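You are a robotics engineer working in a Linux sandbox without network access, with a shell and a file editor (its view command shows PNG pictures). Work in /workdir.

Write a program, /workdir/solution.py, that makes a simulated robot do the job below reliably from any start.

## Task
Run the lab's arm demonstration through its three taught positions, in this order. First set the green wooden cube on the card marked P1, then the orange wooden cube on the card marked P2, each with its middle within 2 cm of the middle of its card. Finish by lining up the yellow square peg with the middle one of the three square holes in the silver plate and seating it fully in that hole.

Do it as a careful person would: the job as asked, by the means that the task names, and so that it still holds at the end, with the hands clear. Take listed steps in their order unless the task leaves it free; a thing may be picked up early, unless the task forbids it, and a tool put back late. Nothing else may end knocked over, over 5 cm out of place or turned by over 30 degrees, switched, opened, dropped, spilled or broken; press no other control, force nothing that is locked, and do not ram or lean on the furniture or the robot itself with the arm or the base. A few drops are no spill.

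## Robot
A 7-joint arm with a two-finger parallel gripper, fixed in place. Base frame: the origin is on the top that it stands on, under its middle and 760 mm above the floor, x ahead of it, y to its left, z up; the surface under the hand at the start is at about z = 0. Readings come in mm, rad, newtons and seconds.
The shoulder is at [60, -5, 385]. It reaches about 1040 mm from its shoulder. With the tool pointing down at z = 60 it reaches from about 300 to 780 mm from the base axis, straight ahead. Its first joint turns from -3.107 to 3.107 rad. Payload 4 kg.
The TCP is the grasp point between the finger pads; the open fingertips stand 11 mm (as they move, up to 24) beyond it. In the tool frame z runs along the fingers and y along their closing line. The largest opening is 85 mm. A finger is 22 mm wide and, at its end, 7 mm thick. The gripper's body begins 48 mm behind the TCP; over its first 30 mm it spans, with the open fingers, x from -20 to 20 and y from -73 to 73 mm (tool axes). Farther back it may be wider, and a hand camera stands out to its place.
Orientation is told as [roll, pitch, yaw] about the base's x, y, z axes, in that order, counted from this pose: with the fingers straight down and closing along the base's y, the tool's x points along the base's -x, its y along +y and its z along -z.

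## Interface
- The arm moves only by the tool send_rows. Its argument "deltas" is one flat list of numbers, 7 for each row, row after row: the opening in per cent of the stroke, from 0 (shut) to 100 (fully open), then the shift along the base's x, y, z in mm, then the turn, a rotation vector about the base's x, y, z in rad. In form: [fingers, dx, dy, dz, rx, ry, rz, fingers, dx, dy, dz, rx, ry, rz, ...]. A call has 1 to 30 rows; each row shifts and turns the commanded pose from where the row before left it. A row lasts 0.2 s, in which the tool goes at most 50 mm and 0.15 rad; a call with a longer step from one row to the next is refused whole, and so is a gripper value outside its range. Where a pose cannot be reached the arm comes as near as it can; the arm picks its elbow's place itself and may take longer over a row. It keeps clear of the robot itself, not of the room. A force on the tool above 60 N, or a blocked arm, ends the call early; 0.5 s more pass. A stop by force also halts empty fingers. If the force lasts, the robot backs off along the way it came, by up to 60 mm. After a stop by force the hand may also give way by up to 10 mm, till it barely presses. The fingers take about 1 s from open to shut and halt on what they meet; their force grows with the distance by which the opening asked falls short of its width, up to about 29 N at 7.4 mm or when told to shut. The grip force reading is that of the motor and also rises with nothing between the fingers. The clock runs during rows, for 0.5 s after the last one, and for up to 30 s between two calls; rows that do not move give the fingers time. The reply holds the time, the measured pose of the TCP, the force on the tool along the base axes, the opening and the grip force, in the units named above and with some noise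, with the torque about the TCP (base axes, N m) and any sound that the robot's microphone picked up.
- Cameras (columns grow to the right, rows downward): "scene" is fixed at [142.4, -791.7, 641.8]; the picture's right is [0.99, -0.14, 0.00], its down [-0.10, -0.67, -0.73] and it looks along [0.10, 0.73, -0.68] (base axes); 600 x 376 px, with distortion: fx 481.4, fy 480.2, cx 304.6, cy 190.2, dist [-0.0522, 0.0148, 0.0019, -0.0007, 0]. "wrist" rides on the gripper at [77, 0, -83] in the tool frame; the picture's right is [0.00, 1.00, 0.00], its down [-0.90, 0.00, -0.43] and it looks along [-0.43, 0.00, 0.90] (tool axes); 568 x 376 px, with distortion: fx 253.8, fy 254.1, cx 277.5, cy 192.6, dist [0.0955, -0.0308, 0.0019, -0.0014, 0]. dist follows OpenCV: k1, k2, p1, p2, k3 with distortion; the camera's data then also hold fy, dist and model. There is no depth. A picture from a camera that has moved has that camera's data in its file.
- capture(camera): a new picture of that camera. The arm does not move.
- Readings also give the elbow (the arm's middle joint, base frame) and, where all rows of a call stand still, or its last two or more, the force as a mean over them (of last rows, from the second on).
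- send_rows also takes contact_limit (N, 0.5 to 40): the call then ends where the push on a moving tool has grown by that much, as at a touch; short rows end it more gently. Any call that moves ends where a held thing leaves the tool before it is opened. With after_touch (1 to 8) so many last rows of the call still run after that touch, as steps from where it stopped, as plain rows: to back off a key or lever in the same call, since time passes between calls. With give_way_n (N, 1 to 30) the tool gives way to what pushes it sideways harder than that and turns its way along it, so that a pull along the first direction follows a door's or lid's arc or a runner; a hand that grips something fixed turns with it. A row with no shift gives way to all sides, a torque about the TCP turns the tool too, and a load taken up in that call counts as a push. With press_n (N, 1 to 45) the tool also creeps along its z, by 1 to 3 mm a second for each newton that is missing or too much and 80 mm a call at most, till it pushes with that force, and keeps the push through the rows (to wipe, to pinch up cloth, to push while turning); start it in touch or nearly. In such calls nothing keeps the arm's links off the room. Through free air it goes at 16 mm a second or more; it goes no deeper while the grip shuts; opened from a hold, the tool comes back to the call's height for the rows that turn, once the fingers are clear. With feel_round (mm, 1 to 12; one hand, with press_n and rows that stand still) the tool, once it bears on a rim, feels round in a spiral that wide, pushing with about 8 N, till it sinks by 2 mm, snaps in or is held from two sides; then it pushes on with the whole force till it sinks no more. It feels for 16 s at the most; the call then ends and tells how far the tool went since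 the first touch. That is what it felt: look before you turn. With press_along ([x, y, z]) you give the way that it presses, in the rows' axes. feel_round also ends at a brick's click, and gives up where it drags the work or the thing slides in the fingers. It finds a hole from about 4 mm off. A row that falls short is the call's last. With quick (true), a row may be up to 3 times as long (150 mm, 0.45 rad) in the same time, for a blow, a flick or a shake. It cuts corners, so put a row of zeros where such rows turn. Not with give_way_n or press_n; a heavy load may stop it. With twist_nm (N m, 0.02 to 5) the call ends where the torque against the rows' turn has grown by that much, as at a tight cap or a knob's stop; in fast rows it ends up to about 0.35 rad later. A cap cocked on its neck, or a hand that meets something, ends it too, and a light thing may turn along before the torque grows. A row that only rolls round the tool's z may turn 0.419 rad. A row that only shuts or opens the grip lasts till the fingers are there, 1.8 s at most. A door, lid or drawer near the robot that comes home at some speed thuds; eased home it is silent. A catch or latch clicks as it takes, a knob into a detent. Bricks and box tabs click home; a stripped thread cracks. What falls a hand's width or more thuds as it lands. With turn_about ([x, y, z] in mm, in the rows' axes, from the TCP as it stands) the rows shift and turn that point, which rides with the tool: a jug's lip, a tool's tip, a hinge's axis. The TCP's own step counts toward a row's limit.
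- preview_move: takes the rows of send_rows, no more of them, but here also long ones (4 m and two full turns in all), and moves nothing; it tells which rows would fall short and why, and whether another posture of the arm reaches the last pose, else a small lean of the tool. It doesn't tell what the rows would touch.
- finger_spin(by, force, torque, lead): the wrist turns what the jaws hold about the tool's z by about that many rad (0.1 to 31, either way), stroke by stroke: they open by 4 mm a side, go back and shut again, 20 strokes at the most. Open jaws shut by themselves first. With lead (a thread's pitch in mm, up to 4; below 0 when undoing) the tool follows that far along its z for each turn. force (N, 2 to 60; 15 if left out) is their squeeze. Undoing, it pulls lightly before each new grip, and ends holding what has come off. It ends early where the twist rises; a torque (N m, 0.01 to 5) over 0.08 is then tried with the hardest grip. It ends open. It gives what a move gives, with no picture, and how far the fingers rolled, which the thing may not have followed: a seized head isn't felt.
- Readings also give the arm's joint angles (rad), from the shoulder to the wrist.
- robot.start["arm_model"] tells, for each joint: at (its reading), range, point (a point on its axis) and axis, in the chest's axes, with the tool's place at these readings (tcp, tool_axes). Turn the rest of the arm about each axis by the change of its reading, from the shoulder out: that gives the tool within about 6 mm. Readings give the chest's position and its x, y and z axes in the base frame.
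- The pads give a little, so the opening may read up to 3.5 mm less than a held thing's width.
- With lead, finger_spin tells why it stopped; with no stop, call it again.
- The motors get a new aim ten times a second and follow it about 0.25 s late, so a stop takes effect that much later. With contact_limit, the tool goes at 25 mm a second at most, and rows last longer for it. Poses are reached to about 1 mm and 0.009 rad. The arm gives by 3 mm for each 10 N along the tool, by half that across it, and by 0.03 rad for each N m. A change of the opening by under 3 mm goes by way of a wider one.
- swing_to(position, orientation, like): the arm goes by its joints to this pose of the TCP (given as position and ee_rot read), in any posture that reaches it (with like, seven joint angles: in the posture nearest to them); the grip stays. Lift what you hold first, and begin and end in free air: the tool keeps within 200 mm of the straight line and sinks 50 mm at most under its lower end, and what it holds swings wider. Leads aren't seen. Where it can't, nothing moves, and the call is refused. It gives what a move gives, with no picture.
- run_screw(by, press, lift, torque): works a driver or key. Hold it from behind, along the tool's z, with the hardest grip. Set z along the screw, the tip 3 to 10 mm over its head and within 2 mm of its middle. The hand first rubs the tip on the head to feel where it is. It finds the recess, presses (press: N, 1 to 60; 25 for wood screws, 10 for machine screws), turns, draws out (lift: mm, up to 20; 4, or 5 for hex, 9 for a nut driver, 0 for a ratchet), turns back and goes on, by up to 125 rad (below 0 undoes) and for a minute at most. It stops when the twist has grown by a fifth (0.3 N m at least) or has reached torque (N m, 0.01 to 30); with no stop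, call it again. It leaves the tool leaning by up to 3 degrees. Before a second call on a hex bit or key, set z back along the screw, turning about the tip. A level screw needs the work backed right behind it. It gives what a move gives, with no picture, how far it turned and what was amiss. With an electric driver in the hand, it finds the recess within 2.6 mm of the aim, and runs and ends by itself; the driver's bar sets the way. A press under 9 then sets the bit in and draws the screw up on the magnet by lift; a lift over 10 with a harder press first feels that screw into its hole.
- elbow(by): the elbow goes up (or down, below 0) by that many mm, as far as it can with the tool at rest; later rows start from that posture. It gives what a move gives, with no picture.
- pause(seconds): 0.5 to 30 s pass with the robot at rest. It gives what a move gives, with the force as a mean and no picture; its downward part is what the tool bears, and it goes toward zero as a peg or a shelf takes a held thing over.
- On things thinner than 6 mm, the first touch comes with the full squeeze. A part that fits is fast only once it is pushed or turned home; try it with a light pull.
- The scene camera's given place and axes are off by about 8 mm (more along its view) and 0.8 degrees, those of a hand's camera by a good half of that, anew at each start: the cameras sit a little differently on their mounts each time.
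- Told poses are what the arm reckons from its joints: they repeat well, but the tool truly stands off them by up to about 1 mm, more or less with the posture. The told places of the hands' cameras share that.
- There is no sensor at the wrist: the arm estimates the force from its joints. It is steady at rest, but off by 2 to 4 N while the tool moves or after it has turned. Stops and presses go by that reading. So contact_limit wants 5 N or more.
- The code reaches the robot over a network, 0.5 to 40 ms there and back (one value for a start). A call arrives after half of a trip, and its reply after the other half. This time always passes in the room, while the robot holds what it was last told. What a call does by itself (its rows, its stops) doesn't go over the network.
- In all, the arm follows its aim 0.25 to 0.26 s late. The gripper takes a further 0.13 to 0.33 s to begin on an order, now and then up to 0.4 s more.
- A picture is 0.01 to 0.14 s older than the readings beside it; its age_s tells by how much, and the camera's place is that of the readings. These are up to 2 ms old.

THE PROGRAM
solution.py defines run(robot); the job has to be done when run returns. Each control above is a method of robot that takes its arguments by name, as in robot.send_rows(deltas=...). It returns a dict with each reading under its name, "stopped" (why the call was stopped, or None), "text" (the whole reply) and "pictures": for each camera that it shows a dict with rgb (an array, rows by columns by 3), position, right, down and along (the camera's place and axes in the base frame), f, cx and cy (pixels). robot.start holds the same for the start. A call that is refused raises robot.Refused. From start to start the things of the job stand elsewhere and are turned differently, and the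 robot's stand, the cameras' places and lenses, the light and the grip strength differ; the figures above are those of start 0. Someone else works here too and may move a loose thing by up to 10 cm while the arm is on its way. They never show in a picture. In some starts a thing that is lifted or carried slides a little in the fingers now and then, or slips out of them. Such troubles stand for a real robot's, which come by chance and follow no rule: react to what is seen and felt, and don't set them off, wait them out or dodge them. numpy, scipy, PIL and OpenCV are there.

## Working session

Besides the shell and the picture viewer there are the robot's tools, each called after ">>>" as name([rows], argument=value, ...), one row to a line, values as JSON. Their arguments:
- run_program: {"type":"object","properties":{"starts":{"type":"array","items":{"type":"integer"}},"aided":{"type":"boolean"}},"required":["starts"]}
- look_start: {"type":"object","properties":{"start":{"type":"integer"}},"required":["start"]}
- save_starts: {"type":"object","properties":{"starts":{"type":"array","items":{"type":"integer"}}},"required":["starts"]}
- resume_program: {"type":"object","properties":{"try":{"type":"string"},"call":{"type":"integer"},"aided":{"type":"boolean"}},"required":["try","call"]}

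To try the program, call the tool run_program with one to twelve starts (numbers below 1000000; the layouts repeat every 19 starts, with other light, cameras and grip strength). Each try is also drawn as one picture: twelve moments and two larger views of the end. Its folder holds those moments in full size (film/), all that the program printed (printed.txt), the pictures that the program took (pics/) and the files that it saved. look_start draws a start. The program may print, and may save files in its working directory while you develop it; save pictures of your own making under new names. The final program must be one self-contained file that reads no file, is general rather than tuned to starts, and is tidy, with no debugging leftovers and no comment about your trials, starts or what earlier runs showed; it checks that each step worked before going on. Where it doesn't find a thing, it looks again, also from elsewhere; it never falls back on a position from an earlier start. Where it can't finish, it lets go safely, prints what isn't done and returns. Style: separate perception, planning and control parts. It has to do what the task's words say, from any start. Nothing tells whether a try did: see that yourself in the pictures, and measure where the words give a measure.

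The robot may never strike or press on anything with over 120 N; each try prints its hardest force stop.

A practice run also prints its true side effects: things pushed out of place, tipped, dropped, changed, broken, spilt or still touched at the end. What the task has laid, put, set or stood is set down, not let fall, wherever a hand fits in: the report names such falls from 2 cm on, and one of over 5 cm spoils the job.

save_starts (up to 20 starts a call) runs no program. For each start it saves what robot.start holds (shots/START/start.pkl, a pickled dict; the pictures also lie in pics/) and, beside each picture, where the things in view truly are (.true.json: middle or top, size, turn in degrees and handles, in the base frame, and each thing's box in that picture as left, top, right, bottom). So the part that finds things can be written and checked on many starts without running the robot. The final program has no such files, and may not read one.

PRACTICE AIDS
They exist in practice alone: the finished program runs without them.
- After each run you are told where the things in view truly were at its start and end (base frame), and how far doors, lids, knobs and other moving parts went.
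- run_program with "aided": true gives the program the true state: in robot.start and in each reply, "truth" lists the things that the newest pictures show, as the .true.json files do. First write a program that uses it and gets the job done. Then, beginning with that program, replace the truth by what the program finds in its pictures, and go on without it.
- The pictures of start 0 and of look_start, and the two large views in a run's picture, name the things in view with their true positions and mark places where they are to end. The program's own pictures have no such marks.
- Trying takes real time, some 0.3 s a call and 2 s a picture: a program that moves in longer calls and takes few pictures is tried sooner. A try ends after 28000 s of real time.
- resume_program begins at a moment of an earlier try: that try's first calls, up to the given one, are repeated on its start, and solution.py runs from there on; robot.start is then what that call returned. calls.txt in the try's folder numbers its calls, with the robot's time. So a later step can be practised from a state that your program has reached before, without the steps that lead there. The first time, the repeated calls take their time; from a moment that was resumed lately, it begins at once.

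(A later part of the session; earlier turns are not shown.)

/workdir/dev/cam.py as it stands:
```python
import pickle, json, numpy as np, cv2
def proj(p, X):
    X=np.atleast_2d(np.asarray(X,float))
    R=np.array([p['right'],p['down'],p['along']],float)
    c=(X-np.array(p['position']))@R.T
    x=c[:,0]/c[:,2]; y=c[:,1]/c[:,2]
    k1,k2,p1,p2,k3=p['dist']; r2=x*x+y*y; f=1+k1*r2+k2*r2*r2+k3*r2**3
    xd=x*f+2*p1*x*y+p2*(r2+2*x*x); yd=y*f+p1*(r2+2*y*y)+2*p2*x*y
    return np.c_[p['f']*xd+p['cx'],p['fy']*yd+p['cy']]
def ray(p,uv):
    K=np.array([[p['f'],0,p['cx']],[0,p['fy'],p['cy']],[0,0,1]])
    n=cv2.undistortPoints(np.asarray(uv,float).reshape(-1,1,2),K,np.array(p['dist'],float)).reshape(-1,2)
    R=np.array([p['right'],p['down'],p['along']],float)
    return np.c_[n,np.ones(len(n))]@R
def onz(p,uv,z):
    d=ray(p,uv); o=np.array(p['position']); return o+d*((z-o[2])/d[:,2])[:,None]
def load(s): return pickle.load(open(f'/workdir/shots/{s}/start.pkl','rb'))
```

>>> run_program(starts=[0])

```text
start 0: the program ran to its end; ended at 25 s after 24 calls; force stops 0; side effects: none; picture: runs/006_start0/film.png
truly, at the start (base frame, mm): wooden cube middle [192.0, -57.0, 20.0], turned -145.0 degrees; first taught point top [74.0, -265.0, 0.0], turned -45.0 degrees; wooden cube middle [302.0, -323.0, 20.0], turned -85.0 degrees; second taught point top [145.0, -336.0, 0.0], turned -45.0 degrees; square peg middle [375.0, -355.0, 38.0], turned 116.0 degrees; medium square hole top [280.0, -421.0, 6.0], turned -45.0 degrees; square peg middle [494.0, -305.0, 38.0], turned -40.0 degrees; square peg middle [395.0, -206.0, 38.0], turned -54.0 degrees; cross screwdriver middle [678.0, -263.0, 15.0], turned -25.0 degrees; power supply case middle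 [726.0, -32.0, 105.0], turned -45.0 degrees; hex key middle [579.0, -341.0, 3.0], turned 35.0 degrees; teaching arm upper jaw middle [782.0, -145.0, 101.0], slid to 0.0 (shut 0.0, open 11.0); teaching arm wrist middle [842.0, -205.0, 149.0], turned to -0.0 degrees (shut -5.0, open 80.0); teaching arm lower jaw middle [803.0, -166.0, 69.0], slid to -0.0 (shut 0.0, open 11.0); console power switch middle [519.0, -548.0, 61.0], turned to 0.0 degrees (shut 0.0, open 90.0)
truly, at the end (base frame, mm): wooden cube middle [192.0, -57.0, 20.0], turned -145.0 degrees; first taught point top [74.0, -265.0, 0.0], turned -45.0 degrees; wooden cube middle [302.0, -323.0, 20.0], turned -85.0 degrees; second taught point top [145.0, -336.0, 0.0], turned -45.0 degrees; square peg middle [375.0, -355.0, 38.0], turned 116.0 degrees; medium square hole top [280.0, -421.0, 6.0], turned -45.0 degrees; console power switch middle [519.0, -548.0, 61.0], turned to 0.0 degrees (shut 0.0, open 90.0); marker pen middle [354.0, -778.0, 9.0], turned -45.0 degrees; marker pen middle [297.0, -834.0, 9.0], turned -45.0 degrees; square peg middle [494.0, -305.0, 38.0], turned -40.0 degrees; square peg middle [395.0, -206.0, 38.0], turned -54.0 degrees
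truly, parts that move: teaching arm upper jaw slides from 0 (shut) to 11 (open) mm: 0 at the start, 0 to 0 on the way, 0 at the end; teaching arm wrist turns from -5 (shut) to 80 (open) degrees: -0 at the start, -0 to -0 on the way, -0 at the end; teaching arm lower jaw slides from 0 (shut) to 11 (open) mm: -0 at the start, -0 to -0 on the way, -0 at the end; console power switch turns from 0 (shut) to 90 (open) degrees: 0 at the start, 0 to 0 on the way, 0 at the end; joint selector turns from -68 (shut) to 68 (open) degrees: -67.5 at the start, -67.5 to -67.5 on the way, -67.5 at the end; servo button slides from 0 (shut) to 4 (open) mm: -0 at the start, -0 to -0 on the way, -0 at the end; upright button slides from 0 (shut) to 4 (open) mm: -0 at the start, -0 to -0 on the way, -0 at the end; run button slides from 0 (shut) to 4 (open) mm: -0 at the start, -0 to -0 on the way, -0 at the end
```

```bash
cd /workdir/dev; ls ../runs/006_start0 ..; cat > b.py <<'E'
from cam import *
from scipy.spatial.transform import Rotation as Rot
import glob
R0=np.diag([-1.,1,-1])
out=pickle.load(open(glob.glob('/workdir/runs/006_start0/**/hand.pkl',recursive=True)[0],'rb'))
ims=[]
for i,(r,p,w) in enumerate(out):
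    R=Rot.from_euler('xyz',r['ee_rot']).as_matrix()@R0
    ax=0 if i in (0,4) else 1
    a=np.arange(-130,130,0.5); z=np.arange(-260,40,0.5)
    A,Z=np.meshgrid(a,z); P=np.zeros((A.size,3)); P[:,ax]=A.ravel(); P[:,2]=Z.ravel()
    uv=proj(p,P@R.T+r['position']).reshape(*A.shape,2).astype(np.float32)
    im=cv2.remap(p['rgb'][:,:,::-1],uv[...,0],uv[...,1],cv2.INTER_CUBIC)
    im=(255*(im/255.)**0.6).astype(np.uint8)
    for g in range(-120,130,20): cv2.line(im,((g+130)*2,0),((g+130)*2,600),(0,255,255) if g else (0,0,255),1); cv2.putText(im,str(g),((g+130)*2-10,595),0,0.3,(0,0,0),1)
    for g in range(-260,40,20): cv2.line(im,(0,(g+260)*2),(520,(g+260)*2),(0,255,255) if g else (0,0,255),1); cv2.putText(im,str(g),(0,(g+260)*2),0,0.35,(0,0,0),1)
    ims.append(im); print(r['grip_width'],r['ee_rot'],r['position'])
cv2.imwrite('o.png',np.vstack([np.hstack(ims[:3]),np.hstack(ims[3:])]))
E
python3 b.py
```

```text
..:
dev
pics
runs
shots
solution.py
start0

../runs/006_start0:
calls.txt
film
film.png
hand.pkl
pics
printed.txt
solution.py
85.3 [0.744, 0.003, 2.997] [180.3, -523.4, 242.5]
85.3 [-0.004, 0.749, 1.428] [180.4, -523.1, 242.7]
51.2 [-0.004, 0.749, 1.428] [180.3, -523.1, 242.6]
30.4 [-0.004, 0.749, 1.428] [180.3, -523.1, 242.6]
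30.4 [-0.747, 0.002, -0.14] [180.6, -523.7, 242.5]
30.4 [0.005, -0.749, -1.718] [180.7, -523.0, 242.4]
```

View /workdir/dev/o.png

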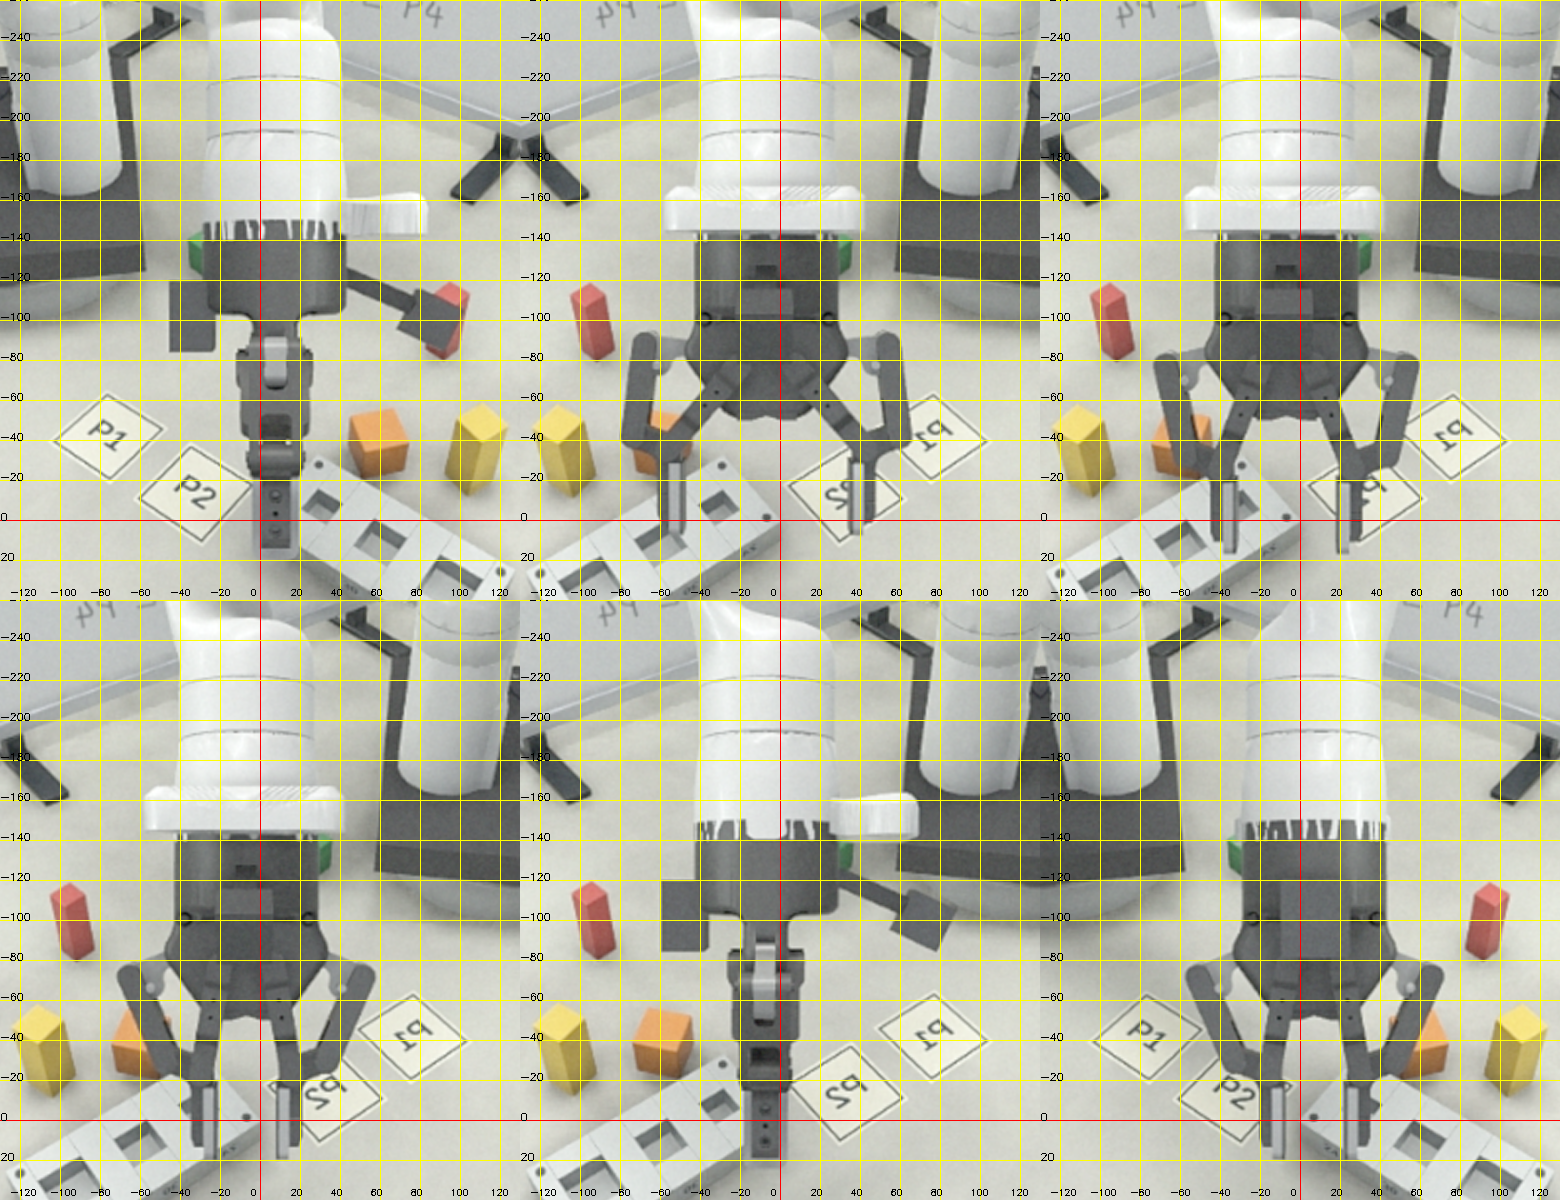

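```bash
cd /workdir; cat > solution.py <<'E'
import numpy as np, time, pickle
from scipy.spatial.transform import Rotation as Rot
R0=np.diag([-1.,1,-1])
def Rz(a): return Rot.from_euler('z',a).as_matrix()
def tool(az,tilt,camup):
    # wrist displaced toward azimuth az
    o=np.array([np.cos(az),np.sin(az),0]); up=np.array([0,0,1.])
    z=-(np.sin(tilt)*o+np.cos(tilt)*up); x=(-np.cos(tilt)*o+np.sin(tilt)*up)*(1 if camup else -1)
    return np.c_[x,np.cross(z,x),z]
def run(robot):
    r=robot.swing_to(position=[250,-250,200],orientation=[0,0,-0.9])
    print(r['joint angles'])
    p0=np.array(r['position']); Rc=Rot.from_euler('xyz',r['ee_rot']).as_matrix()@R0
    C=np.array([60,0,0.])
    for name,x,y,yaw in [(3,103,-153,95),(13,50,-176,-135),(17,-1,-173,-73),(1,161,-70,-171),(7,169,71,-42),(8,-150,86,79),(16,186,-33,23),(12,123,-153,3),(18,117,-177,-21),(0,192,-57,-145),(14,-49,-215,58),('P1',4,-194,-110)]:
        c=np.array([x,y,24.]); rad=np.arctan2(y,x-60)
        if rad>2: rad-=2*np.pi
        for k in range(4):
            d=(np.radians(yaw+90*k)-rad+np.pi)%(2*np.pi)-np.pi
            if abs(d)>1.25: continue
            az=rad+d
            res=[]
            for tilt in (15,25,35,45,55):
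                R=tool(az,np.radians(tilt),True)
                poses=[]
                a0=np.arctan2(p0[1],p0[0]-60)
                for t in np.linspace(0,1,7)[1:]:
                    a=a0+(rad-a0)*t
                    poses.append((C+[320*np.cos(a),320*np.sin(a),200],Rz(a-a0)@Rc))
                poses.append((c-R[:,2]*140,R)); poses.append((c-R[:,2]*70,R)); poses.append((c,R))
                rows=[];p,Q=p0,Rc
                for pp,RR in poses:
                    rows+=[70,*(pp-p),*Rot.from_matrix(RR@Q.T).as_rotvec()]; p,Q=pp,RR
                try: t=robot.preview_move(deltas=[float(v) for v in rows])['text']
                except robot.Refused as e: t='REF '+str(e)
                print(name,'d',round(np.degrees(d)),'tilt',tilt,t.replace('would fall short: ','').replace('(1 is at the shoulder)','').replace('every row is in reach','OK'))
E
```

```text
(no output)
```

>>> run_program(starts=[3], aided=true)

```text
start 3: the program ran to its end; ended at 4 s after 96 calls; force stops 0; side effects: none; picture: runs/007_start3/film.png
truly, at the start (base frame, mm): wooden cube middle [103.0, -153.0, 20.0], turned 95.0 degrees; first taught point top [110.0, -230.0, 0.0], turned -45.0 degrees; wooden cube middle [295.0, -216.0, 20.0], turned 12.0 degrees; second taught point top [180.0, -300.0, 0.0], turned -45.0 degrees; square peg middle [446.0, -295.0, 38.0], turned -172.0 degrees; medium square hole top [316.0, -386.0, 6.0], turned -45.0 degrees
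truly, at the end (base frame, mm): wooden cube middle [103.0, -153.0, 20.0], turned 95.0 degrees; first taught point top [110.0, -230.0, 0.0], turned -45.0 degrees; wooden cube middle [295.0, -216.0, 20.0], turned 12.0 degrees; second taught point top [180.0, -300.0, 0.0], turned -45.0 degrees; square peg middle [446.0, -295.0, 38.0], turned -172.0 degrees; medium square hole top [316.0, -386.0, 6.0], turned -45.0 degrees; square peg middle [434.0, -167.0, 38.0], turned -54.0 degrees; square peg middle [533.0, -266.0, 38.0], turned -40.0 degrees; servo button middle [501.0, -560.0, 54.0], slid to -0.0 (shut 0.0, open 4.0); console power switch middle [555.0, -513.0, 61.0], turned to 0.0 degrees (shut 0.0, open 90.0)
truly, parts that move: servo button slides from 0 (shut) to 4 (open) mm: -0 at the start, -0 to -0 on the way, -0 at the end; console power switch turns from 0 (shut) to 90 (open) degrees: 0 at the start, 0 to 0 on the way, 0 at the end
ow 9: the arm would meet the robot's body; short by 15.0 mm and 0.0 rad; no clear posture reaches the last pose from here; it does with the tool turned by [-0.192, 0.175, 0.0] rad about the base axes)
7 d 15 tilt 35 OK
7 d 15 tilt 45 OK
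7 d 15 tilt 55 OK
8 d 11 tilt 15 OK
8 d 11 tilt 25 OK
8 d 11 tilt 35 OK
8 d 11 tilt 45 OK
8 d 11 tilt 55 OK
16 d 38 tilt 15 row 8, 9 (row 8: joint 4, 7 at its end ; short by 59.0 mm and 0.0 rad; no clear posture reaches the last pose from here; it does with the tool turned by [-0.244, 0.105, 0.052] rad about the base axes)
16 d 38 tilt 25 OK
16 d 38 tilt 35 OK
16 d 38 tilt 45 OK
16 d 38 tilt 55 OK
16 d -52 tilt 15 row 7, 8, 9 (row 7: joint 4 at its end ; short by 22.0 mm and 0.122 rad; no clear posture reaches the last pose from here; it does with the tool turned by [-0.105, 0.227, 0.07] rad about the base axes)
16 d -52 tilt 25 row 9 (row 9: the arm would meet the robot's body; short by 10.0 mm and 0.0 rad; no clear posture reaches the last pose from here; it does with the tool turned by [-0.087, 0.227, 0.105] rad about the base axes)
16 d -52 tilt 35 OK
16 d -52 tilt 45 OK
16 d -52 tilt 55 OK
12 d 71 tilt 15 row 8, 9 (row 8: joint 4, 7 at its end ; short by 59.0 mm and 0.0 rad; no clear posture reaches the last pose from here; it does with the tool turned by [-0.017, 0.262, 0.0] rad about the base axes)
12 d 71 tilt 25 OK
12 d 71 tilt 35 OK
12 d 71 tilt 45 OK
12 d 71 tilt 55 OK
12 d -19 tilt 15 OK
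12 d -19 tilt 25 OK
12 d -19 tilt 35 OK
12 d -19 tilt 45 OK
12 d -19 tilt 55 OK
18 d 51 tilt 15 OK
18 d 51 tilt 25 OK
18 d 51 tilt 35 OK
18 d 51 tilt 45 OK
18 d 51 tilt 55 OK
18 d -39 tilt 15 OK
18 d -39 tilt 25 OK
18 d -39 tilt 35 OK
18 d -39 tilt 45 OK
18 d -39 tilt 55 OK
0 d -32 tilt 15 row 8, 9 (row 8: joint 4, 7 at its end ; short by 31.0 mm and 0.0 rad; no clear posture reaches the last pose from here; it does with the tool turned by [-0.14, 0.209, 0.07] rad about the base axes)
0 d -32 tilt 25 OK
0 d -32 tilt 35 OK
0 d -32 tilt 45 OK
0 d -32 tilt 55 OK
0 d 58 tilt 15 row 8, 9 (row 8: joint 4, 7 at its end ; short by 71.0 mm and 0.0 rad; no clear posture reaches the last pose from here; it does with the tool turned by [-0.244, 0.052, 0.052] rad about the base axes)
0 d 58 tilt 25 OK
0 d 58 tilt 35 OK
0 d 58 tilt 45 OK
0 d 58 tilt 55 OK
14 d -5 tilt 15 OK
14 d -5 tilt 25 OK
14 d -5 tilt 35 OK
14 d -5 tilt 45 OK
14 d -5 tilt 55 OK
P1 d -4 tilt 15 OK
P1 d -4 tilt 25 OK
P1 d -4 tilt 35 OK
P1 d -4 tilt 45 OK
P1 d -4 tilt 55 OK
```

```bash
cd /workdir; head -52 runs/007_start3/printed.txt | sed 's/no clear posture reaches the last pose from here/NCP/; s/it does with the tool turned by/lean/; s/rad about the base axes//'
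```

```text
[-0.386, 0.421, 0.703, 2.248, -0.473, 0.62, -2.601]
3 d -11 tilt 15 OK
3 d -11 tilt 25 OK
3 d -11 tilt 35 OK
3 d -11 tilt 45 OK
3 d -11 tilt 55 OK
13 d -42 tilt 15 row 9 (row 9: the arm would meet the robot's body; short by 41.0 mm and 0.0 rad; NCP; lean [0.175, 0.175, 0.07] )
13 d -42 tilt 25 row 9 (row 9: the arm would meet the robot's body; short by 12.0 mm and 0.0 rad; NCP; lean [0.175, 0.175, 0.105] )
13 d -42 tilt 35 OK
13 d -42 tilt 45 OK
13 d -42 tilt 55 OK
13 d 48 tilt 15 row 9 (row 9: the arm would meet the robot's body; short by 41.0 mm and 0.0 rad; NCP; lean [0.192, 0.192, 0.0] )
13 d 48 tilt 25 row 9 (row 9: the arm would meet the robot's body; short by 12.0 mm and 0.0 rad; NCP; lean [0.017, 0.244, 0.07] )
13 d 48 tilt 35 OK
13 d 48 tilt 45 OK
13 d 48 tilt 55 OK
17 d 36 tilt 15 OK
17 d 36 tilt 25 OK
17 d 36 tilt 35 OK
17 d 36 tilt 45 OK
17 d 36 tilt 55 OK
17 d -54 tilt 15 row 8, 9 (row 8: the arm would meet the robot's body; short by 20.0 mm and 0.0 rad; NCP; lean [0.489, 0.14, 0.14] )
17 d -54 tilt 25 row 8, 9 (row 8: the arm would meet the robot's body; short by 19.0 mm and 0.0 rad; NCP; lean [0.454, 0.14, 0.227] )
17 d -54 tilt 35 row 8, 9 (row 8: the arm would meet the robot's body; short by 7.0 mm and 0.0 rad; NCP; lean [0.419, 0.122, 0.297] )
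17 d -54 tilt 45 row 8, 9 (row 8: the arm would meet the robot's body; short by 4.0 mm and 0.0 rad; NCP; lean [0.349, 0.105, 0.367] )
17 d -54 tilt 55 row 9 (row 9: the arm would meet the robot's body; short by 63.0 mm and 0.0 rad; NCP; lean [0.157, -0.14, 0.157] )
1 d -46 tilt 15 row 7, 8, 9 (row 7: joint 4 at its end ; short by 24.0 mm and 0.122 rad; NCP)
1 d -46 tilt 25 row 8, 9 (row 8: the arm would meet the robot's body; short by 34.0 mm and 0.0 rad; NCP)
1 d -46 tilt 35 row 8, 9 (row 8: the arm would meet the robot's body; short by 35.0 mm and 0.0 rad; NCP; lean [0.524, 0.087, 0.0] )
1 d -46 tilt 45 row 8, 9 (row 8: the arm would meet the robot's body; short by 26.0 mm and 0.0 rad; NCP; lean [-0.052, 0.367, 0.367] )
1 d -46 tilt 55 row 8, 9 (row 8: the arm would meet the robot's body; short by 13.0 mm and 0.0 rad; NCP; lean [0.175, 0.14, 0.157] )
1 d 44 tilt 15 row 7, 8, 9 (row 7: joint 4, 7 at its end ; short by 11.0 mm and 0.035 rad; NCP; lean [-0.209, 0.157, 0.052] )
1 d 44 tilt 25 OK
1 d 44 tilt 35 OK
1 d 44 tilt 45 OK
1 d 44 tilt 55 OK
7 d 15 tilt 15 row 8, 9 (row 8: joint 4, 7 at its end ; short by 41.0 mm and 0.0 rad; NCP; lean [-0.192, 0.175, 0.0] )
7 d 15 tilt 25 row 9 (row 9: the arm would meet the robot's body; short by 15.0 mm and 0.0 rad; NCP; lean [-0.192, 0.175, 0.0] )
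7 d 15 tilt 35 OK
7 d 15 tilt 45 OK
7 d 15 tilt 55 OK
8 d 11 tilt 15 OK
8 d 11 tilt 25 OK
8 d 11 tilt 35 OK
8 d 11 tilt 45 OK
8 d 11 tilt 55 OK
16 d 38 tilt 15 row 8, 9 (row 8: joint 4, 7 at its end ; short by 59.0 mm and 0.0 rad; NCP; lean [-0.244, 0.105, 0.052] )
16 d 38 tilt 25 OK
16 d 38 tilt 35 OK
16 d 38 tilt 45 OK
16 d 38 tilt 55 OK
16 d -52 tilt 15 row 7, 8, 9 (row 7: joint 4 at its end ; short by 22.0 mm and 0.122 rad; NCP; lean [-0.105, 0.227, 0.07] )
```

```bash
cd /workdir; cat > solution.py <<'E'
import numpy as np, time, pickle
from scipy.spatial.transform import Rotation as Rot
R0=np.diag([-1.,1,-1])
def RR(h,f): return Rot.from_euler('xyz',[0,-f,h]).as_matrix()@R0
def run(robot):
    T=robot.start['truth']
    T=T['things'] if isinstance(T,dict) else T
    g=lambda n,i=0:[np.array(t.get('centre',t.get('top'))) for t in T if t['name']==n][i]
    out=[]
    st={'p':np.array(robot.start['position']),'h':0.,'f':0.}
    def go(p,h,f,grip=100):
        p0,h0,f0=st['p'],st['h'],st['f']
        C=np.array([60,0,0.]); 
        pol=lambda q:np.array([np.hypot(q[0]-60,q[1]),(np.arctan2(q[1],q[0]-60)-1.5)%(2*np.pi)+1.5-2*np.pi,q[2]])
        a,b=pol(p0),pol(p)
        n=int(max(np.linalg.norm(p-p0)/30,abs(b[1]-a[1])*max(a[0],b[0])/30,np.hypot(h-h0,f-f0)/0.13))+1
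        rows=[];q,Q=p0,RR(h0,f0)
        for t in np.linspace(0,1,n+1)[1:]:
            c=a+(b-a)*t; qq=C+[c[0]*np.cos(c[1]),c[0]*np.sin(c[1]),c[2]]; QQ=RR(h0+(h-h0)*t,f0+(f-f0)*t)
            rows.append([grip,*(qq-q),*Rot.from_matrix(QQ@Q.T).as_rotvec()]); q,Q=qq,QQ
        rows+=[[grip,0,0,0,0,0,0]]*2
        for i in range(0,len(rows),30): r=robot.send_rows(deltas=[float(v) for x in rows[i:i+30] for v in x])
        st.update(p=p,h=h,f=f)
        print(np.round(p),round(h,2),round(f,2),r['position'],r['ee_rot'],r['joint angles'],r['stopped'])
        return r
    def look(tag,c,h,height,back=0,f=0):
        R=RR(h,f); cam=np.array([c[0]-back*np.cos(h),c[1]-back*np.sin(h),height])
        r=go(cam-R@[77,0,-83],h,f)
        pic=robot.capture(camera='wrist')
        out.append((tag,{k:v for k,v in r.items() if k!='pictures'},pic['pictures']['wrist'],pic.get('truth')))
    P1,P2,H=g('first taught point'),g('second taught point'),g('medium square hole')
    mid=(P2+H)/2*0.7+P2*0.3
    a=-np.pi/4
    look('rowA',mid,a+np.pi/2,300,60)
    look('plateA',H,a+np.pi/2,200,30)
    look('plateB',H,a+np.pi,200,30)
    look('plateC',H,a+1.5*np.pi,200,30)
    look('rowB',mid,a+1.5*np.pi,300,60)
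    look('cards',(P1+P2)/2,a+np.pi,200,60,0.1)
    y=g('square peg'); az=np.arctan2(y[1],y[0]-60)
    look('peg',y,az+np.pi,230,77)
    y=g('wooden cube',1); az=np.arctan2(y[1],y[0]-60)
    look('orange',y,az+np.pi,210,100,0.2)
    pickle.dump((robot.start,out),open('data.pkl','wb'))
E
```

```text
(no output)
```

>>> run_program(starts=[0,2,14,15,9,17], aided=true)

```text
start 0: the program ran to its end; ended at 23 s after 16 calls; force stops 0; side effects: none; picture: runs/008_start0/film.png
truly, at the start (base frame, mm): wooden cube middle [192.0, -57.0, 20.0], turned -145.0 degrees; first taught point top [74.0, -265.0, 0.0], turned -45.0 degrees; wooden cube middle [302.0, -323.0, 20.0], turned -85.0 degrees; second taught point top [145.0, -336.0, 0.0], turned -45.0 degrees; square peg middle [375.0, -355.0, 38.0], turned 116.0 degrees; medium square hole top [280.0, -421.0, 6.0], turned -45.0 degrees; square peg middle [494.0, -305.0, 38.0], turned -40.0 degrees; square peg middle [395.0, -206.0, 38.0], turned -54.0 degrees; cross screwdriver middle [678.0, -263.0, 15.0], turned -25.0 degrees; power supply case middle [726.0, -32.0, 105.0], turned -45.0 degrees; hex key middle [579.0, -341.0, 3.0], turned 35.0 degrees; teaching arm upper jaw middle [782.0, -145.0, 101.0], slid to 0.0 (shut 0.0, open 11.0); teaching arm wrist middle [842.0, -205.0, 149.0], turned to -0.0 degrees (shut -5.0, open 80.0); teaching arm lower jaw middle [803.0, -166.0, 69.0], slid to -0.0 (shut 0.0, open 11.0); console power switch middle [519.0, -548.0, 61.0], turned to 0.0 degrees (shut 0.0, open 90.0)
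truly, at the end (base frame, mm): wooden cube middle [192.0, -57.0, 20.0], turned -145.0 degrees; first taught point top [74.0, -265.0, 0.0], turned -45.0 degrees; wooden cube middle [302.0, -323.0, 20.0], turned -85.0 degrees; second taught point top [145.0, -336.0, 0.0], turned -45.0 degrees; square peg middle [375.0, -355.0, 38.0], turned 116.0 degrees; medium square hole top [280.0, -421.0, 6.0], turned -45.0 degrees; square peg middle [395.0, -206.0, 38.0], turned -54.0 degrees; square peg middle [494.0, -305.0, 38.0], turned -40.0 degrees; console power switch middle [519.0, -548.0, 61.0], turned to 0.0 degrees (shut 0.0, open 90.0); hex key middle [579.0, -341.0, 3.0], turned 35.0 degrees; cross screwdriver middle [678.0, -263.0, 15.0], turned -25.0 degrees
truly, parts that move: teaching arm upper jaw slides from 0 (shut) to 11 (open) mm: 0 at the start, 0 to 0 on the way, 0 at the end; teaching arm wrist turns from -5 (shut) to 80 (open) degrees: -0 at the start, -0 to -0 on the way, -0 at the end; teaching arm lower jaw slides from 0 (shut) to 11 (open) mm: -0 at the start, -0 to -0 on the way, -0 at the end; console power switch turns from 0 (shut) to 90 (open) degrees: 0 at the start, 0 to 0 on the way, 0 at the end
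[ 204. -354.  217.] 0.79 0 [204.2, -354.2, 216.5] [0.0, -0.002, 0.789] [-0.843, 0.463, 0.466, 2.011, -0.304, 0.737, -0.857] None
[ 313. -388.  117.] 0.79 0 [312.8, -388.4, 116.1] [0.0, 0.0, 0.789] [-0.754, 0.785, 0.372, 1.806, -0.449, 0.635, -0.96] None
[ 247. -388.  117.] 2.36 0 [246.9, -388.1, 116.3] [0.003, 0.0, 2.356] [-1.168, 0.724, -0.066, 1.913, 0.098, 0.506, 0.25] None
[ 247. -454.  117.] 3.93 0 [246.0, -454.8, 116.4] [0.002, -0.002, -2.36] [-1.484, 0.871, -0.485, 1.684, 0.565, 0.728, 1.497] None
[ 180. -378.  217.] 3.93 0 [179.8, -378.6, 216.2] [0.002, -0.002, -2.36] [-1.721, 0.559, -0.642, 1.937, 0.463, 0.794, 1.602] None
[  92. -283.  125.] 2.36 0.1 [91.6, -283.5, 124.0] [0.002, -0.099, 2.358] [-1.421, 0.581, -0.026, 2.307, 0.218, 0.34, 0.405] None
[ 375. -355.  147.] 2.3 0 [375.1, -355.6, 146.3] [0.003, -0.002, 2.297] [-0.888, 0.726, -0.065, 1.737, 0.073, 0.682, -0.061] None
[ 307. -329.  144.] 2.21 0.2 [306.7, -330.4, 143.4] [-0.002, -0.204, 2.211] [-0.965, 0.74, -0.049, 1.747, 0.04, 0.859, -0.033] None

start 2: the program ran to its end; ended at 23 s after 16 calls; force stops 0; side effects: none; picture: runs/008_start2/film.png
truly, at the start (base frame, mm): wooden cube middle [168.0, -266.0, 20.0], turned -60.0 degrees; first taught point top [74.0, -265.0, 0.0], turned -45.0 degrees; wooden cube middle [297.0, -280.0, 20.0], turned 12.0 degrees; second taught point top [145.0, -336.0, 0.0], turned -45.0 degrees; square peg middle [392.0, -310.0, 38.0], turned -169.0 degrees; medium square hole top [280.0, -421.0, 6.0], turned -45.0 degrees; square peg middle [434.0, -167.0, 38.0], turned -54.0 degrees; square peg middle [533.0, -266.0, 38.0], turned -40.0 degrees; power supply case middle [726.0, -32.0, 105.0], turned -45.0 degrees; teaching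 arm upper jaw middle [782.0, -145.0, 101.0], slid to 0.0 (shut 0.0, open 11.0); cross screwdriver middle [717.0, -223.0, 15.0], turned -25.0 degrees; hex key middle [618.0, -301.0, 3.0], turned 35.0 degrees; teaching arm wrist middle [842.0, -205.0, 149.0], turned to -0.0 degrees (shut -5.0, open 80.0); teaching arm lower jaw middle [803.0, -166.0, 69.0], slid to -0.0 (shut 0.0, open 11.0); whiteboard middle [385.0, 301.0, 249.0], turned -45.0 degrees
truly, at the end (base frame, mm): wooden cube middle [168.0, -266.0, 20.0], turned -60.0 degrees; first taught point top [74.0, -265.0, 0.0], turned -45.0 degrees; wooden cube middle [297.0, -280.0, 20.0], turned 12.0 degrees; second taught point top [145.0, -336.0, 0.0], turned -45.0 degrees; square peg middle [392.0, -310.0, 38.0], turned -169.0 degrees; medium square hole top [280.0, -421.0, 6.0], turned -45.0 degrees; square peg middle [434.0, -167.0, 38.0], turned -54.0 degrees; square peg middle [533.0, -266.0, 38.0], turned -40.0 degrees; console power switch middle [519.0, -548.0, 61.0], turned to 0.0 degrees (shut 0.0, open 90.0); hex key middle [618.0, -301.0, 3.0], turned 35.0 degrees; servo button middle [465.0, -595.0, 54.0], slid to -0.0 (shut 0.0, open 4.0); upright button middle [501.0, -631.0, 54.0], slid to -0.0 (shut 0.0, open 4.0); joint selector middle [568.0, -603.0, 61.0], turned to -67.5 degrees (shut -68.0, open 68.0); cross screwdriver middle [717.0, -223.0, 15.0], turned -25.0 degrees
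truly, parts that move: teaching arm upper jaw slides from 0 (shut) to 11 (open) mm: 0 at the start, 0 to 0 on the way, 0 at the end; teaching arm wrist turns from -5 (shut) to 80 (open) degrees: -0 at the start, -0 to -0 on the way, -0 at the end; teaching arm lower jaw slides from 0 (shut) to 11 (open) mm: -0 at the start, -0 to -0 on the way, -0 at the end; servo button slides from 0 (shut) to 4 (open) mm: -0 at the start, -0 to -0 on the way, -0 at the end; console power switch turns from 0 (shut) to 90 (open) degrees: 0 at the start, 0 to 0 on the way, 0 at the end; upright button slides from 0 (shut) to 4 (open) mm: -0 at the start, -0 to -0 on the way, -0 at the end; joint selector turns from -68 (shut) to 68 (open) degrees: -67.5 at the start, -67.5 to -67.5 on the way, -67.5 at the end; run button slides from 0 (shut) to 4 (open) mm: -0 at the start, -0 to -0 on the way, -0 at the end
[ 204. -354.  217.] 0.79 0 [203.9, -354.2, 216.6] [0.0, -0.002, 0.786] [-0.726, 0.49, 0.637, 2.014, -0.415, 0.768, -0.745] None
[ 313. -388.  117.] 0.79 0 [313.3, -388.3, 116.2] [0.002, -0.002, 0.786] [-0.67, 0.81, 0.503, 1.81, -0.59, 0.679, -0.843] None
[ 247. -388.  117.] 2.36 0 [246.1, -388.7, 116.9] [0.006, -0.002, 2.353] [-1.068, 0.721, 0.079, 1.915, -0.094, 0.511, 0.421] None
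[ 247. -454.  117.] 3.93 0 [246.6, -454.7, 116.3] [0.003, 0.0, -2.36] [-1.401, 0.84, -0.347, 1.688, 0.412, 0.684, 1.621] None
[ 180. -378.  217.] 3.93 0 [180.3, -378.3, 216.1] [0.003, 0.0, -2.36] [-1.595, 0.513, -0.456, 1.943, 0.319, 0.754, 1.738] None
[  92. -283.  125.] 2.36 0.1 [91.7, -283.3, 123.5] [0.0, -0.099, 2.355] [-1.333, 0.581, 0.091, 2.311, 0.026, 0.332, 0.599] None
[ 392. -310.  147.] 2.39 0 [392.2, -310.2, 146.2] [0.002, -0.003, 2.391] [-0.689, 0.691, 0.094, 1.817, -0.098, 0.641, 0.091] None
[ 302. -286.  144.] 2.27 0.2 [302.0, -286.7, 142.9] [0.004, -0.2, 2.267] [-0.799, 0.684, 0.105, 1.885, -0.086, 0.777, 0.08] None

start 14: the program ran to its end; ended at 22 s after 16 calls; force stops 0; side effects: none; picture: runs/008_start14/film.png
truly, at the start (base frame, mm): wooden cube middle [-49.0, -215.0, 20.0], turned 58.0 degrees; first taught point top [74.0, -265.0, 0.0], turned -45.0 degrees; wooden cube middle [171.0, -279.0, 20.0], turned 8.0 degrees; second taught point top [145.0, -336.0, 0.0], turned -45.0 degrees; square peg middle [311.0, -337.0, 38.0], turned -30.0 degrees; medium square hole top [280.0, -421.0, 6.0], turned -45.0 degrees; cross screwdriver middle [561.0, -313.0, 15.0], turned -25.0 degrees; square peg middle [377.0, -356.0, 38.0], turned -40.0 degrees; power supply case middle [726.0, -32.0, 105.0], turned -45.0 degrees; teaching arm upper jaw middle [782.0, -145.0, 101.0], slid to 0.0 (shut 0.0, open 11.0); square peg middle [278.0, -257.0, 38.0], turned -54.0 degrees; hex key middle [462.0, -391.0, 3.0], turned 35.0 degrees; teaching arm wrist middle [842.0, -205.0, 149.0], turned to -0.0 degrees (shut -5.0, open 80.0); teaching arm lower jaw middle [803.0, -166.0, 69.0], slid to -0.0 (shut 0.0, open 11.0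); console power switch middle [519.0, -548.0, 61.0], turned to 0.0 degrees (shut 0.0, open 90.0); bolt middle [725.0, -481.0, 23.0], turned -45.0 degrees
truly, at the end (base frame, mm): wooden cube middle [-49.0, -215.0, 20.0], turned 58.0 degrees; first taught point top [74.0, -265.0, 0.0], turned -45.0 degrees; wooden cube middle [171.0, -279.0, 20.0], turned 8.0 degrees; second taught point top [145.0, -336.0, 0.0], turned -45.0 degrees; square peg middle [311.0, -337.0, 38.0], turned -30.0 degrees; square peg middle [278.0, -257.0, 38.0], turned -54.0 degrees; hex key middle [462.0, -391.0, 3.0], turned 35.0 degrees; cross screwdriver middle [561.0, -313.0, 15.0], turned -25.0 degrees; servo button middle [465.0, -595.0, 54.0], slid to -0.0 (shut 0.0, open 4.0)
truly, parts that move: teaching arm upper jaw slides from 0 (shut) to 11 (open) mm: 0 at the start, 0 to 0 on the way, 0 at the end; teaching arm wrist turns from -5 (shut) to 80 (open) degrees: -0 at the start, -0 to -0 on the way, -0 at the end; teaching arm lower jaw slides from 0 (shut) to 11 (open) mm: -0 at the start, -0 to -0 on the way, -0 at the end; console power switch turns from 0 (shut) to 90 (open) degrees: 0 at the start, 0 to 0 on the way, 0 at the end; servo button slides from 0 (shut) to 4 (open) mm: -0 at the start, -0 to -0 on the way, -0 at the end; upright button slides from 0 (shut) to 4 (open) mm: -0 at the start, -0 to -0 on the way, -0 at the end; joint selector turns from -68 (shut) to 68 (open) degrees: -67.5 at the start, -67.5 to -67.5 on the way, -67.5 at the end; run button slides from 0 (shut) to 4 (open) mm: -0 at the start, -0 to -0 on the way, -0 at the end
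[ 204. -354.  217.] 0.79 0 [204.6, -353.6, 217.2] [0.0, 0.002, 0.787] [-0.916, 0.447, 0.361, 2.011, -0.23, 0.723, -0.937] None
[ 313. -388.  117.] 0.79 0 [313.1, -387.3, 117.1] [0.0, 0.002, 0.785] [-0.819, 0.77, 0.265, 1.806, -0.321, 0.607, -1.077] None
[ 247. -388.  117.] 2.36 0 [246.9, -387.7, 116.4] [0.004, -0.001, 2.355] [-1.216, 0.73, -0.14, 1.909, 0.197, 0.517, 0.154] None
[ 247. -454.  117.] 3.93 0 [247.1, -454.3, 116.4] [0.002, -0.004, -2.355] [-1.529, 0.897, -0.572, 1.682, 0.663, 0.763, 1.421] None
[ 180. -378.  217.] 3.93 0 [180.0, -377.8, 216.2] [0.002, -0.004, -2.356] [-1.782, 0.588, -0.744, 1.937, 0.543, 0.822, 1.525] None
[  92. -283.  125.] 2.36 0.1 [91.6, -282.5, 124.7] [0.002, -0.101, 2.356] [-1.473, 0.585, -0.098, 2.306, 0.328, 0.354, 0.291] None
[ 311. -337.  147.] 2.21 0 [311.4, -337.3, 145.7] [0.002, -0.002, 2.215] [-1.023, 0.653, -0.131, 1.929, 0.148, 0.571, -0.133] None
[ 174. -286.  144.] 1.95 0.2 [174.2, -286.5, 142.6] [-0.002, -0.199, 1.95] [-1.267, 0.606, -0.096, 2.107, 0.087, 0.632, -0.086] None

start 15: the program ran to its end; ended at 22 s after 16 calls; force stops 0; side effects: none; picture: runs/008_start15/film.png
truly, at the start (base frame, mm): wooden cube middle [182.0, -197.0, 20.0], turned -66.0 degrees; first taught point top [74.0, -265.0, 0.0], turned -45.0 degrees; wooden cube middle [271.0, -138.0, 20.0], turned 132.0 degrees; second taught point top [145.0, -336.0, 0.0], turned -45.0 degrees; square peg middle [318.0, -316.0, 38.0], turned 90.0 degrees; medium square hole top [280.0, -421.0, 6.0], turned -45.0 degrees; servo button middle [465.0, -595.0, 54.0], slid to -0.0 (shut 0.0, open 4.0); square peg middle [488.0, -311.0, 38.0], turned -40.0 degrees; console power switch middle [519.0, -548.0, 61.0], turned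 to 0.0 degrees (shut 0.0, open 90.0); square peg middle [389.0, -212.0, 38.0], turned -54.0 degrees; joint selector middle [568.0, -603.0, 61.0], turned to -67.5 degrees (shut -68.0, open 68.0); hex key middle [573.0, -346.0, 3.0], turned 35.0 degrees; marker pen middle [354.0, -778.0, 9.0], turned -45.0 degrees
truly, at the end (base frame, mm): wooden cube middle [182.0, -197.0, 20.0], turned -66.0 degrees; first taught point top [74.0, -265.0, 0.0], turned -45.0 degrees; wooden cube middle [271.0, -138.0, 20.0], turned 132.0 degrees; second taught point top [145.0, -336.0, 0.0], turned -45.0 degrees; square peg middle [318.0, -316.0, 38.0], turned 90.0 degrees; medium square hole top [280.0, -421.0, 6.0], turned -45.0 degrees; square peg middle [389.0, -212.0, 38.0], turned -54.0 degrees; square peg middle [488.0, -311.0, 38.0], turned -40.0 degrees; hex key middle [573.0, -346.0, 3.0], turned 35.0 degrees; cross screwdriver middle [672.0, -268.0, 15.0], turned -25.0 degrees; whiteboard middle [385.0, 301.0, 249.0], turned -45.0 degrees
truly, parts that move: servo button slides from 0 (shut) to 4 (open) mm: -0 at the start, -0 to -0 on the way, -0 at the end; console power switch turns from 0 (shut) to 90 (open) degrees: 0 at the start, 0 to 0 on the way, 0 at the end; joint selector turns from -68 (shut) to 68 (open) degrees: -67.5 at the start, -67.5 to -67.5 on the way, -67.5 at the end
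[ 204. -354.  217.] 0.79 0 [204.2, -354.0, 217.2] [0.0, 0.0, 0.784] [-1.285, 0.445, -0.129, 1.993, 0.086, 0.709, -1.257] None
[ 313. -388.  117.] 0.79 0 [313.1, -387.7, 116.7] [0.002, 0.0, 0.784] [-1.054, 0.768, -0.089, 1.794, 0.112, 0.586, -1.461] None
[ 247. -388.  117.] 2.36 0 [246.5, -388.0, 117.2] [0.0, 0.0, 2.358] [-1.461, 0.796, -0.503, 1.899, 0.639, 0.614, -0.234] None
[ 247. -454.  117.] 3.93 0 [246.9, -454.2, 116.9] [0.002, 0.002, -2.358] [-1.693, 1.028, -0.895, 1.674, 0.967, 0.942, 1.201] None
[ 180. -378.  217.] 3.93 0 [180.0, -377.9, 216.7] [0.002, 0.002, -2.358] [-1.963, 0.75, -1.087, 1.929, 0.81, 0.983, 1.272] None
[  92. -283.  125.] 2.36 0.1 [92.0, -282.8, 124.6] [0.002, -0.098, 2.354] [-1.735, 0.637, -0.452, 2.299, 0.773, 0.461, -0.166] None
[ 318. -316.  147.] 2.26 0 [318.0, -316.6, 146.2] [0.003, -0.005, 2.257] [-1.232, 0.7, -0.503, 1.957, 0.56, 0.63, -0.52] None
[ 278. -142.  144.] 2.56 0.2 [277.1, -142.5, 143.9] [0.004, -0.197, 2.564] [-1.021, 0.642, -0.6, 2.248, 0.581, 0.632, -0.616] None

start 9: the program ran to its end; ended at 22 s after 16 calls; force stops 0; side effects: none; picture: runs/008_start9/film.png
truly, at the start (base frame, mm): wooden cube middle [296.0, -284.0, 20.0], turned -127.0 degrees; first taught point top [74.0, -265.0, 0.0], turned -45.0 degrees; wooden cube middle [404.0, -336.0, 20.0], turned 125.0 degrees; second taught point top [145.0, -336.0, 0.0], turned -45.0 degrees; square peg middle [317.0, -336.0, 38.0], turned -54.0 degrees; medium square hole top [280.0, -421.0, 6.0], turned -45.0 degrees; square peg middle [389.0, -212.0, 38.0], turned -54.0 degrees; square peg middle [488.0, -311.0, 38.0], turned -40.0 degrees; servo button middle [465.0, -595.0, 54.0], slid to -0.0 (shut 0.0, open 4.0)
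truly, at the end (base frame, mm): wooden cube middle [296.0, -284.0, 20.0], turned -127.0 degrees; first taught point top [74.0, -265.0, 0.0], turned -45.0 degrees; wooden cube middle [404.0, -336.0, 20.0], turned 125.0 degrees; second taught point top [145.0, -336.0, 0.0], turned -45.0 degrees; square peg middle [317.0, -336.0, 38.0], turned -54.0 degrees; medium square hole top [280.0, -421.0, 6.0], turned -45.0 degrees; square peg middle [488.0, -311.0, 38.0], turned -40.0 degrees; square peg middle [389.0, -212.0, 38.0], turned -54.0 degrees; console power switch middle [519.0, -548.0, 61.0], turned to 0.0 degrees (shut 0.0, open 90.0); servo button middle [465.0, -595.0, 54.0], slid to -0.0 (shut 0.0, open 4.0); cross screwdriver middle [672.0, -268.0, 15.0], turned -25.0 degrees; joint selector middle [568.0, -603.0, 61.0], turned to -67.5 degrees (shut -68.0, open 68.0); upright button middle [501.0, -631.0, 54.0], slid to -0.0 (shut 0.0, open 4.0)
truly, parts that move: servo button slides from 0 (shut) to 4 (open) mm: -0 at the start, -0 to -0 on the way, -0 at the end; console power switch turns from 0 (shut) to 90 (open) degrees: 0 at the start, 0 to 0 on the way, 0 at the end; upright button slides from 0 (shut) to 4 (open) mm: -0 at the start, -0 to -0 on the way, -0 at the end; joint selector turns from -68 (shut) to 68 (open) degrees: -67.5 at the start, -67.5 to -67.5 on the way, -67.5 at the end
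[ 204. -354.  217.] 0.79 0 [204.0, -353.4, 217.2] [-0.003, 0.0, 0.789] [-1.276, 0.442, -0.119, 1.998, 0.077, 0.703, -1.241] None
[ 313. -388.  117.] 0.79 0 [313.0, -388.1, 116.8] [0.002, 0.0, 0.785] [-1.045, 0.768, -0.075, 1.794, 0.096, 0.586, -1.443] None
[ 247. -388.  117.] 2.36 0 [246.6, -387.5, 116.7] [0.004, 0.002, 2.356] [-1.447, 0.791, -0.483, 1.904, 0.632, 0.6, -0.236] None
[ 247. -454.  117.] 3.93 0 [246.9, -454.7, 115.8] [0.0, 0.002, -2.36] [-1.682, 1.019, -0.873, 1.67, 0.949, 0.93, 1.211] None
[ 180. -378.  217.] 3.93 0 [179.9, -377.6, 216.1] [0.0, 0.002, -2.36] [-1.958, 0.747, -1.079, 1.929, 0.805, 0.979, 1.276] None
[  92. -283.  125.] 2.36 0.1 [92.0, -283.1, 124.4] [0.003, -0.098, 2.354] [-1.723, 0.634, -0.435, 2.299, 0.761, 0.452, -0.155] None
[ 317. -336.  147.] 2.22 0 [316.6, -336.4, 145.9] [0.002, 0.004, 2.224] [-1.262, 0.717, -0.504, 1.915, 0.559, 0.648, -0.511] None
[ 410. -342.  144.] 2.37 0.2 [409.6, -341.6, 142.4] [0.005, -0.199, 2.37] [-1.077, 0.948, -0.564, 1.44, 0.49, 1.107, -0.377] None

start 17: the program ran to its end; ended at 22 s after 16 calls; force stops 0; side effects: none; picture: runs/008_start17/film.png
truly, at the start (base frame, mm): wooden cube middle [-1.0, -173.0, 20.0], turned -73.0 degrees; first taught point top [74.0, -265.0, 0.0], turned -45.0 degrees; wooden cube middle [356.0, -370.0, 20.0], turned -118.0 degrees; second taught point top [145.0, -336.0, 0.0], turned -45.0 degrees; square peg middle [386.0, -298.0, 38.0], turned 72.0 degrees; medium square hole top [280.0, -421.0, 6.0], turned -45.0 degrees; square peg middle [356.0, -245.0, 38.0], turned -54.0 degrees; square peg middle [455.0, -344.0, 38.0], turned -40.0 degrees; console power switch middle [519.0, -549.0, 61.0], turned to 0.0 degrees (shut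 0.0, open 90.0); servo button middle [465.0, -595.0, 54.0], slid to -0.0 (shut 0.0, open 4.0); hex key middle [540.0, -379.0, 3.0], turned 35.0 degrees
truly, at the end (base frame, mm): wooden cube middle [-1.0, -173.0, 20.0], turned -73.0 degrees; first taught point top [74.0, -265.0, 0.0], turned -45.0 degrees; wooden cube middle [356.0, -370.0, 20.0], turned -118.0 degrees; second taught point top [145.0, -336.0, 0.0], turned -45.0 degrees; square peg middle [386.0, -298.0, 38.0], turned 72.0 degrees; medium square hole top [280.0, -421.0, 6.0], turned -45.0 degrees; square peg middle [455.0, -344.0, 38.0], turned -40.0 degrees; square peg middle [356.0, -245.0, 38.0], turned -54.0 degrees; servo button middle [465.0, -595.0, 54.0], slid to -0.0 (shut 0.0, open 4.0); cross screwdriver middle [639.0, -301.0, 15.0], turned -25.0 degrees; marker pen middle [354.0, -778.0, 9.0], turned -45.0 degrees
truly, parts that move: console power switch turns from 0 (shut) to 90 (open) degrees: 0 at the start, 0 to 0 on the way, 0 at the end; servo button slides from 0 (shut) to 4 (open) mm: -0 at the start, -0 to -0 on the way, -0 at the end; upright button slides from 0 (shut) to 4 (open) mm: -0 at the start, -0 to -0 on the way, -0 at the end
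[ 204. -354.  217.] 0.79 0 [204.1, -353.3, 216.7] [0.0, 0.003, 0.787] [-1.223, 0.438, -0.052, 2.002, 0.04, 0.702, -1.21] None
[ 313. -388.  117.] 0.79 0 [312.6, -387.9, 116.6] [0.0, 0.003, 0.785] [-1.019, 0.764, -0.037, 1.799, 0.052, 0.579, -1.408] None
[ 247. -388.  117.] 2.36 0 [246.8, -387.2, 116.8] [0.0, -0.005, 2.357] [-1.417, 0.78, -0.44, 1.897, 0.565, 0.595, -0.176] None
[ 247. -454.  117.] 3.93 0 [246.4, -454.4, 117.3] [0.002, 0.0, -2.356] [-1.676, 1.007, -0.853, 1.676, 0.932, 0.916, 1.225] None
[ 180. -378.  217.] 3.93 0 [179.8, -378.2, 216.7] [0.002, 0.0, -2.356] [-1.944, 0.724, -1.044, 1.93, 0.777, 0.956, 1.306] None
[  92. -283.  125.] 2.36 0.1 [91.4, -283.3, 124.2] [0.0, -0.096, 2.357] [-1.686, 0.623, -0.379, 2.299, 0.696, 0.429, -0.082] None
[ 386. -298.  147.] 2.4 0 [385.8, -298.1, 146.5] [-0.002, 0.001, 2.398] [-1.077, 0.742, -0.501, 1.85, 0.536, 0.684, -0.482] None
[ 361. -376.  144.] 2.25 0.2 [360.9, -375.9, 143.8] [-0.002, -0.199, 2.243] [-1.166, 0.911, -0.48, 1.471, 0.41, 1.066, -0.325] None
```

```bash
cd /workdir/dev; cat > c.py <<'E'
from cam import *
D={s:pickle.load(open(f'/workdir/runs/008_start{s}/data.pkl','rb')) for s in (0,2,14,15,9,17)}
ims=[D[0][1][i][2]['rgb'][:,:,::-1] for i in (0,1,2,5,6,7)]+[D[s][1][1][2]['rgb'][:,:,::-1] for s in (2,14,15)]
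cv2.imwrite('o.png',np.vstack([np.hstack(ims[i:i+3]) for i in (0,3,6)]))
ims=[]
for s,i in ((0,1),(2,1),(14,3),(15,1),(9,3),(17,2)):
    p=D[s][1][i][2]
    u=np.array([1,-1,0])/2**.5; v=np.array([1,1,0])/2**.5
    A,B=np.meshgrid(np.arange(-115,115,1/3),np.arange(55,-55,-1/3))
    P=np.array([280.,-421,30])+A[...,None]*u+B[...,None]*v
    uv=proj(p,P.reshape(-1,3)).reshape(*A.shape,2).astype(np.float32)
    ims.append(cv2.remap(p['rgb'][:,:,::-1],uv[...,0],uv[...,1],cv2.INTER_CUBIC))
cv2.imwrite('o2.png',np.vstack([np.hstack(ims[i:i+2]) for i in (0,2,4)]))
E
python3 c.py
```

```text
(no output)
```

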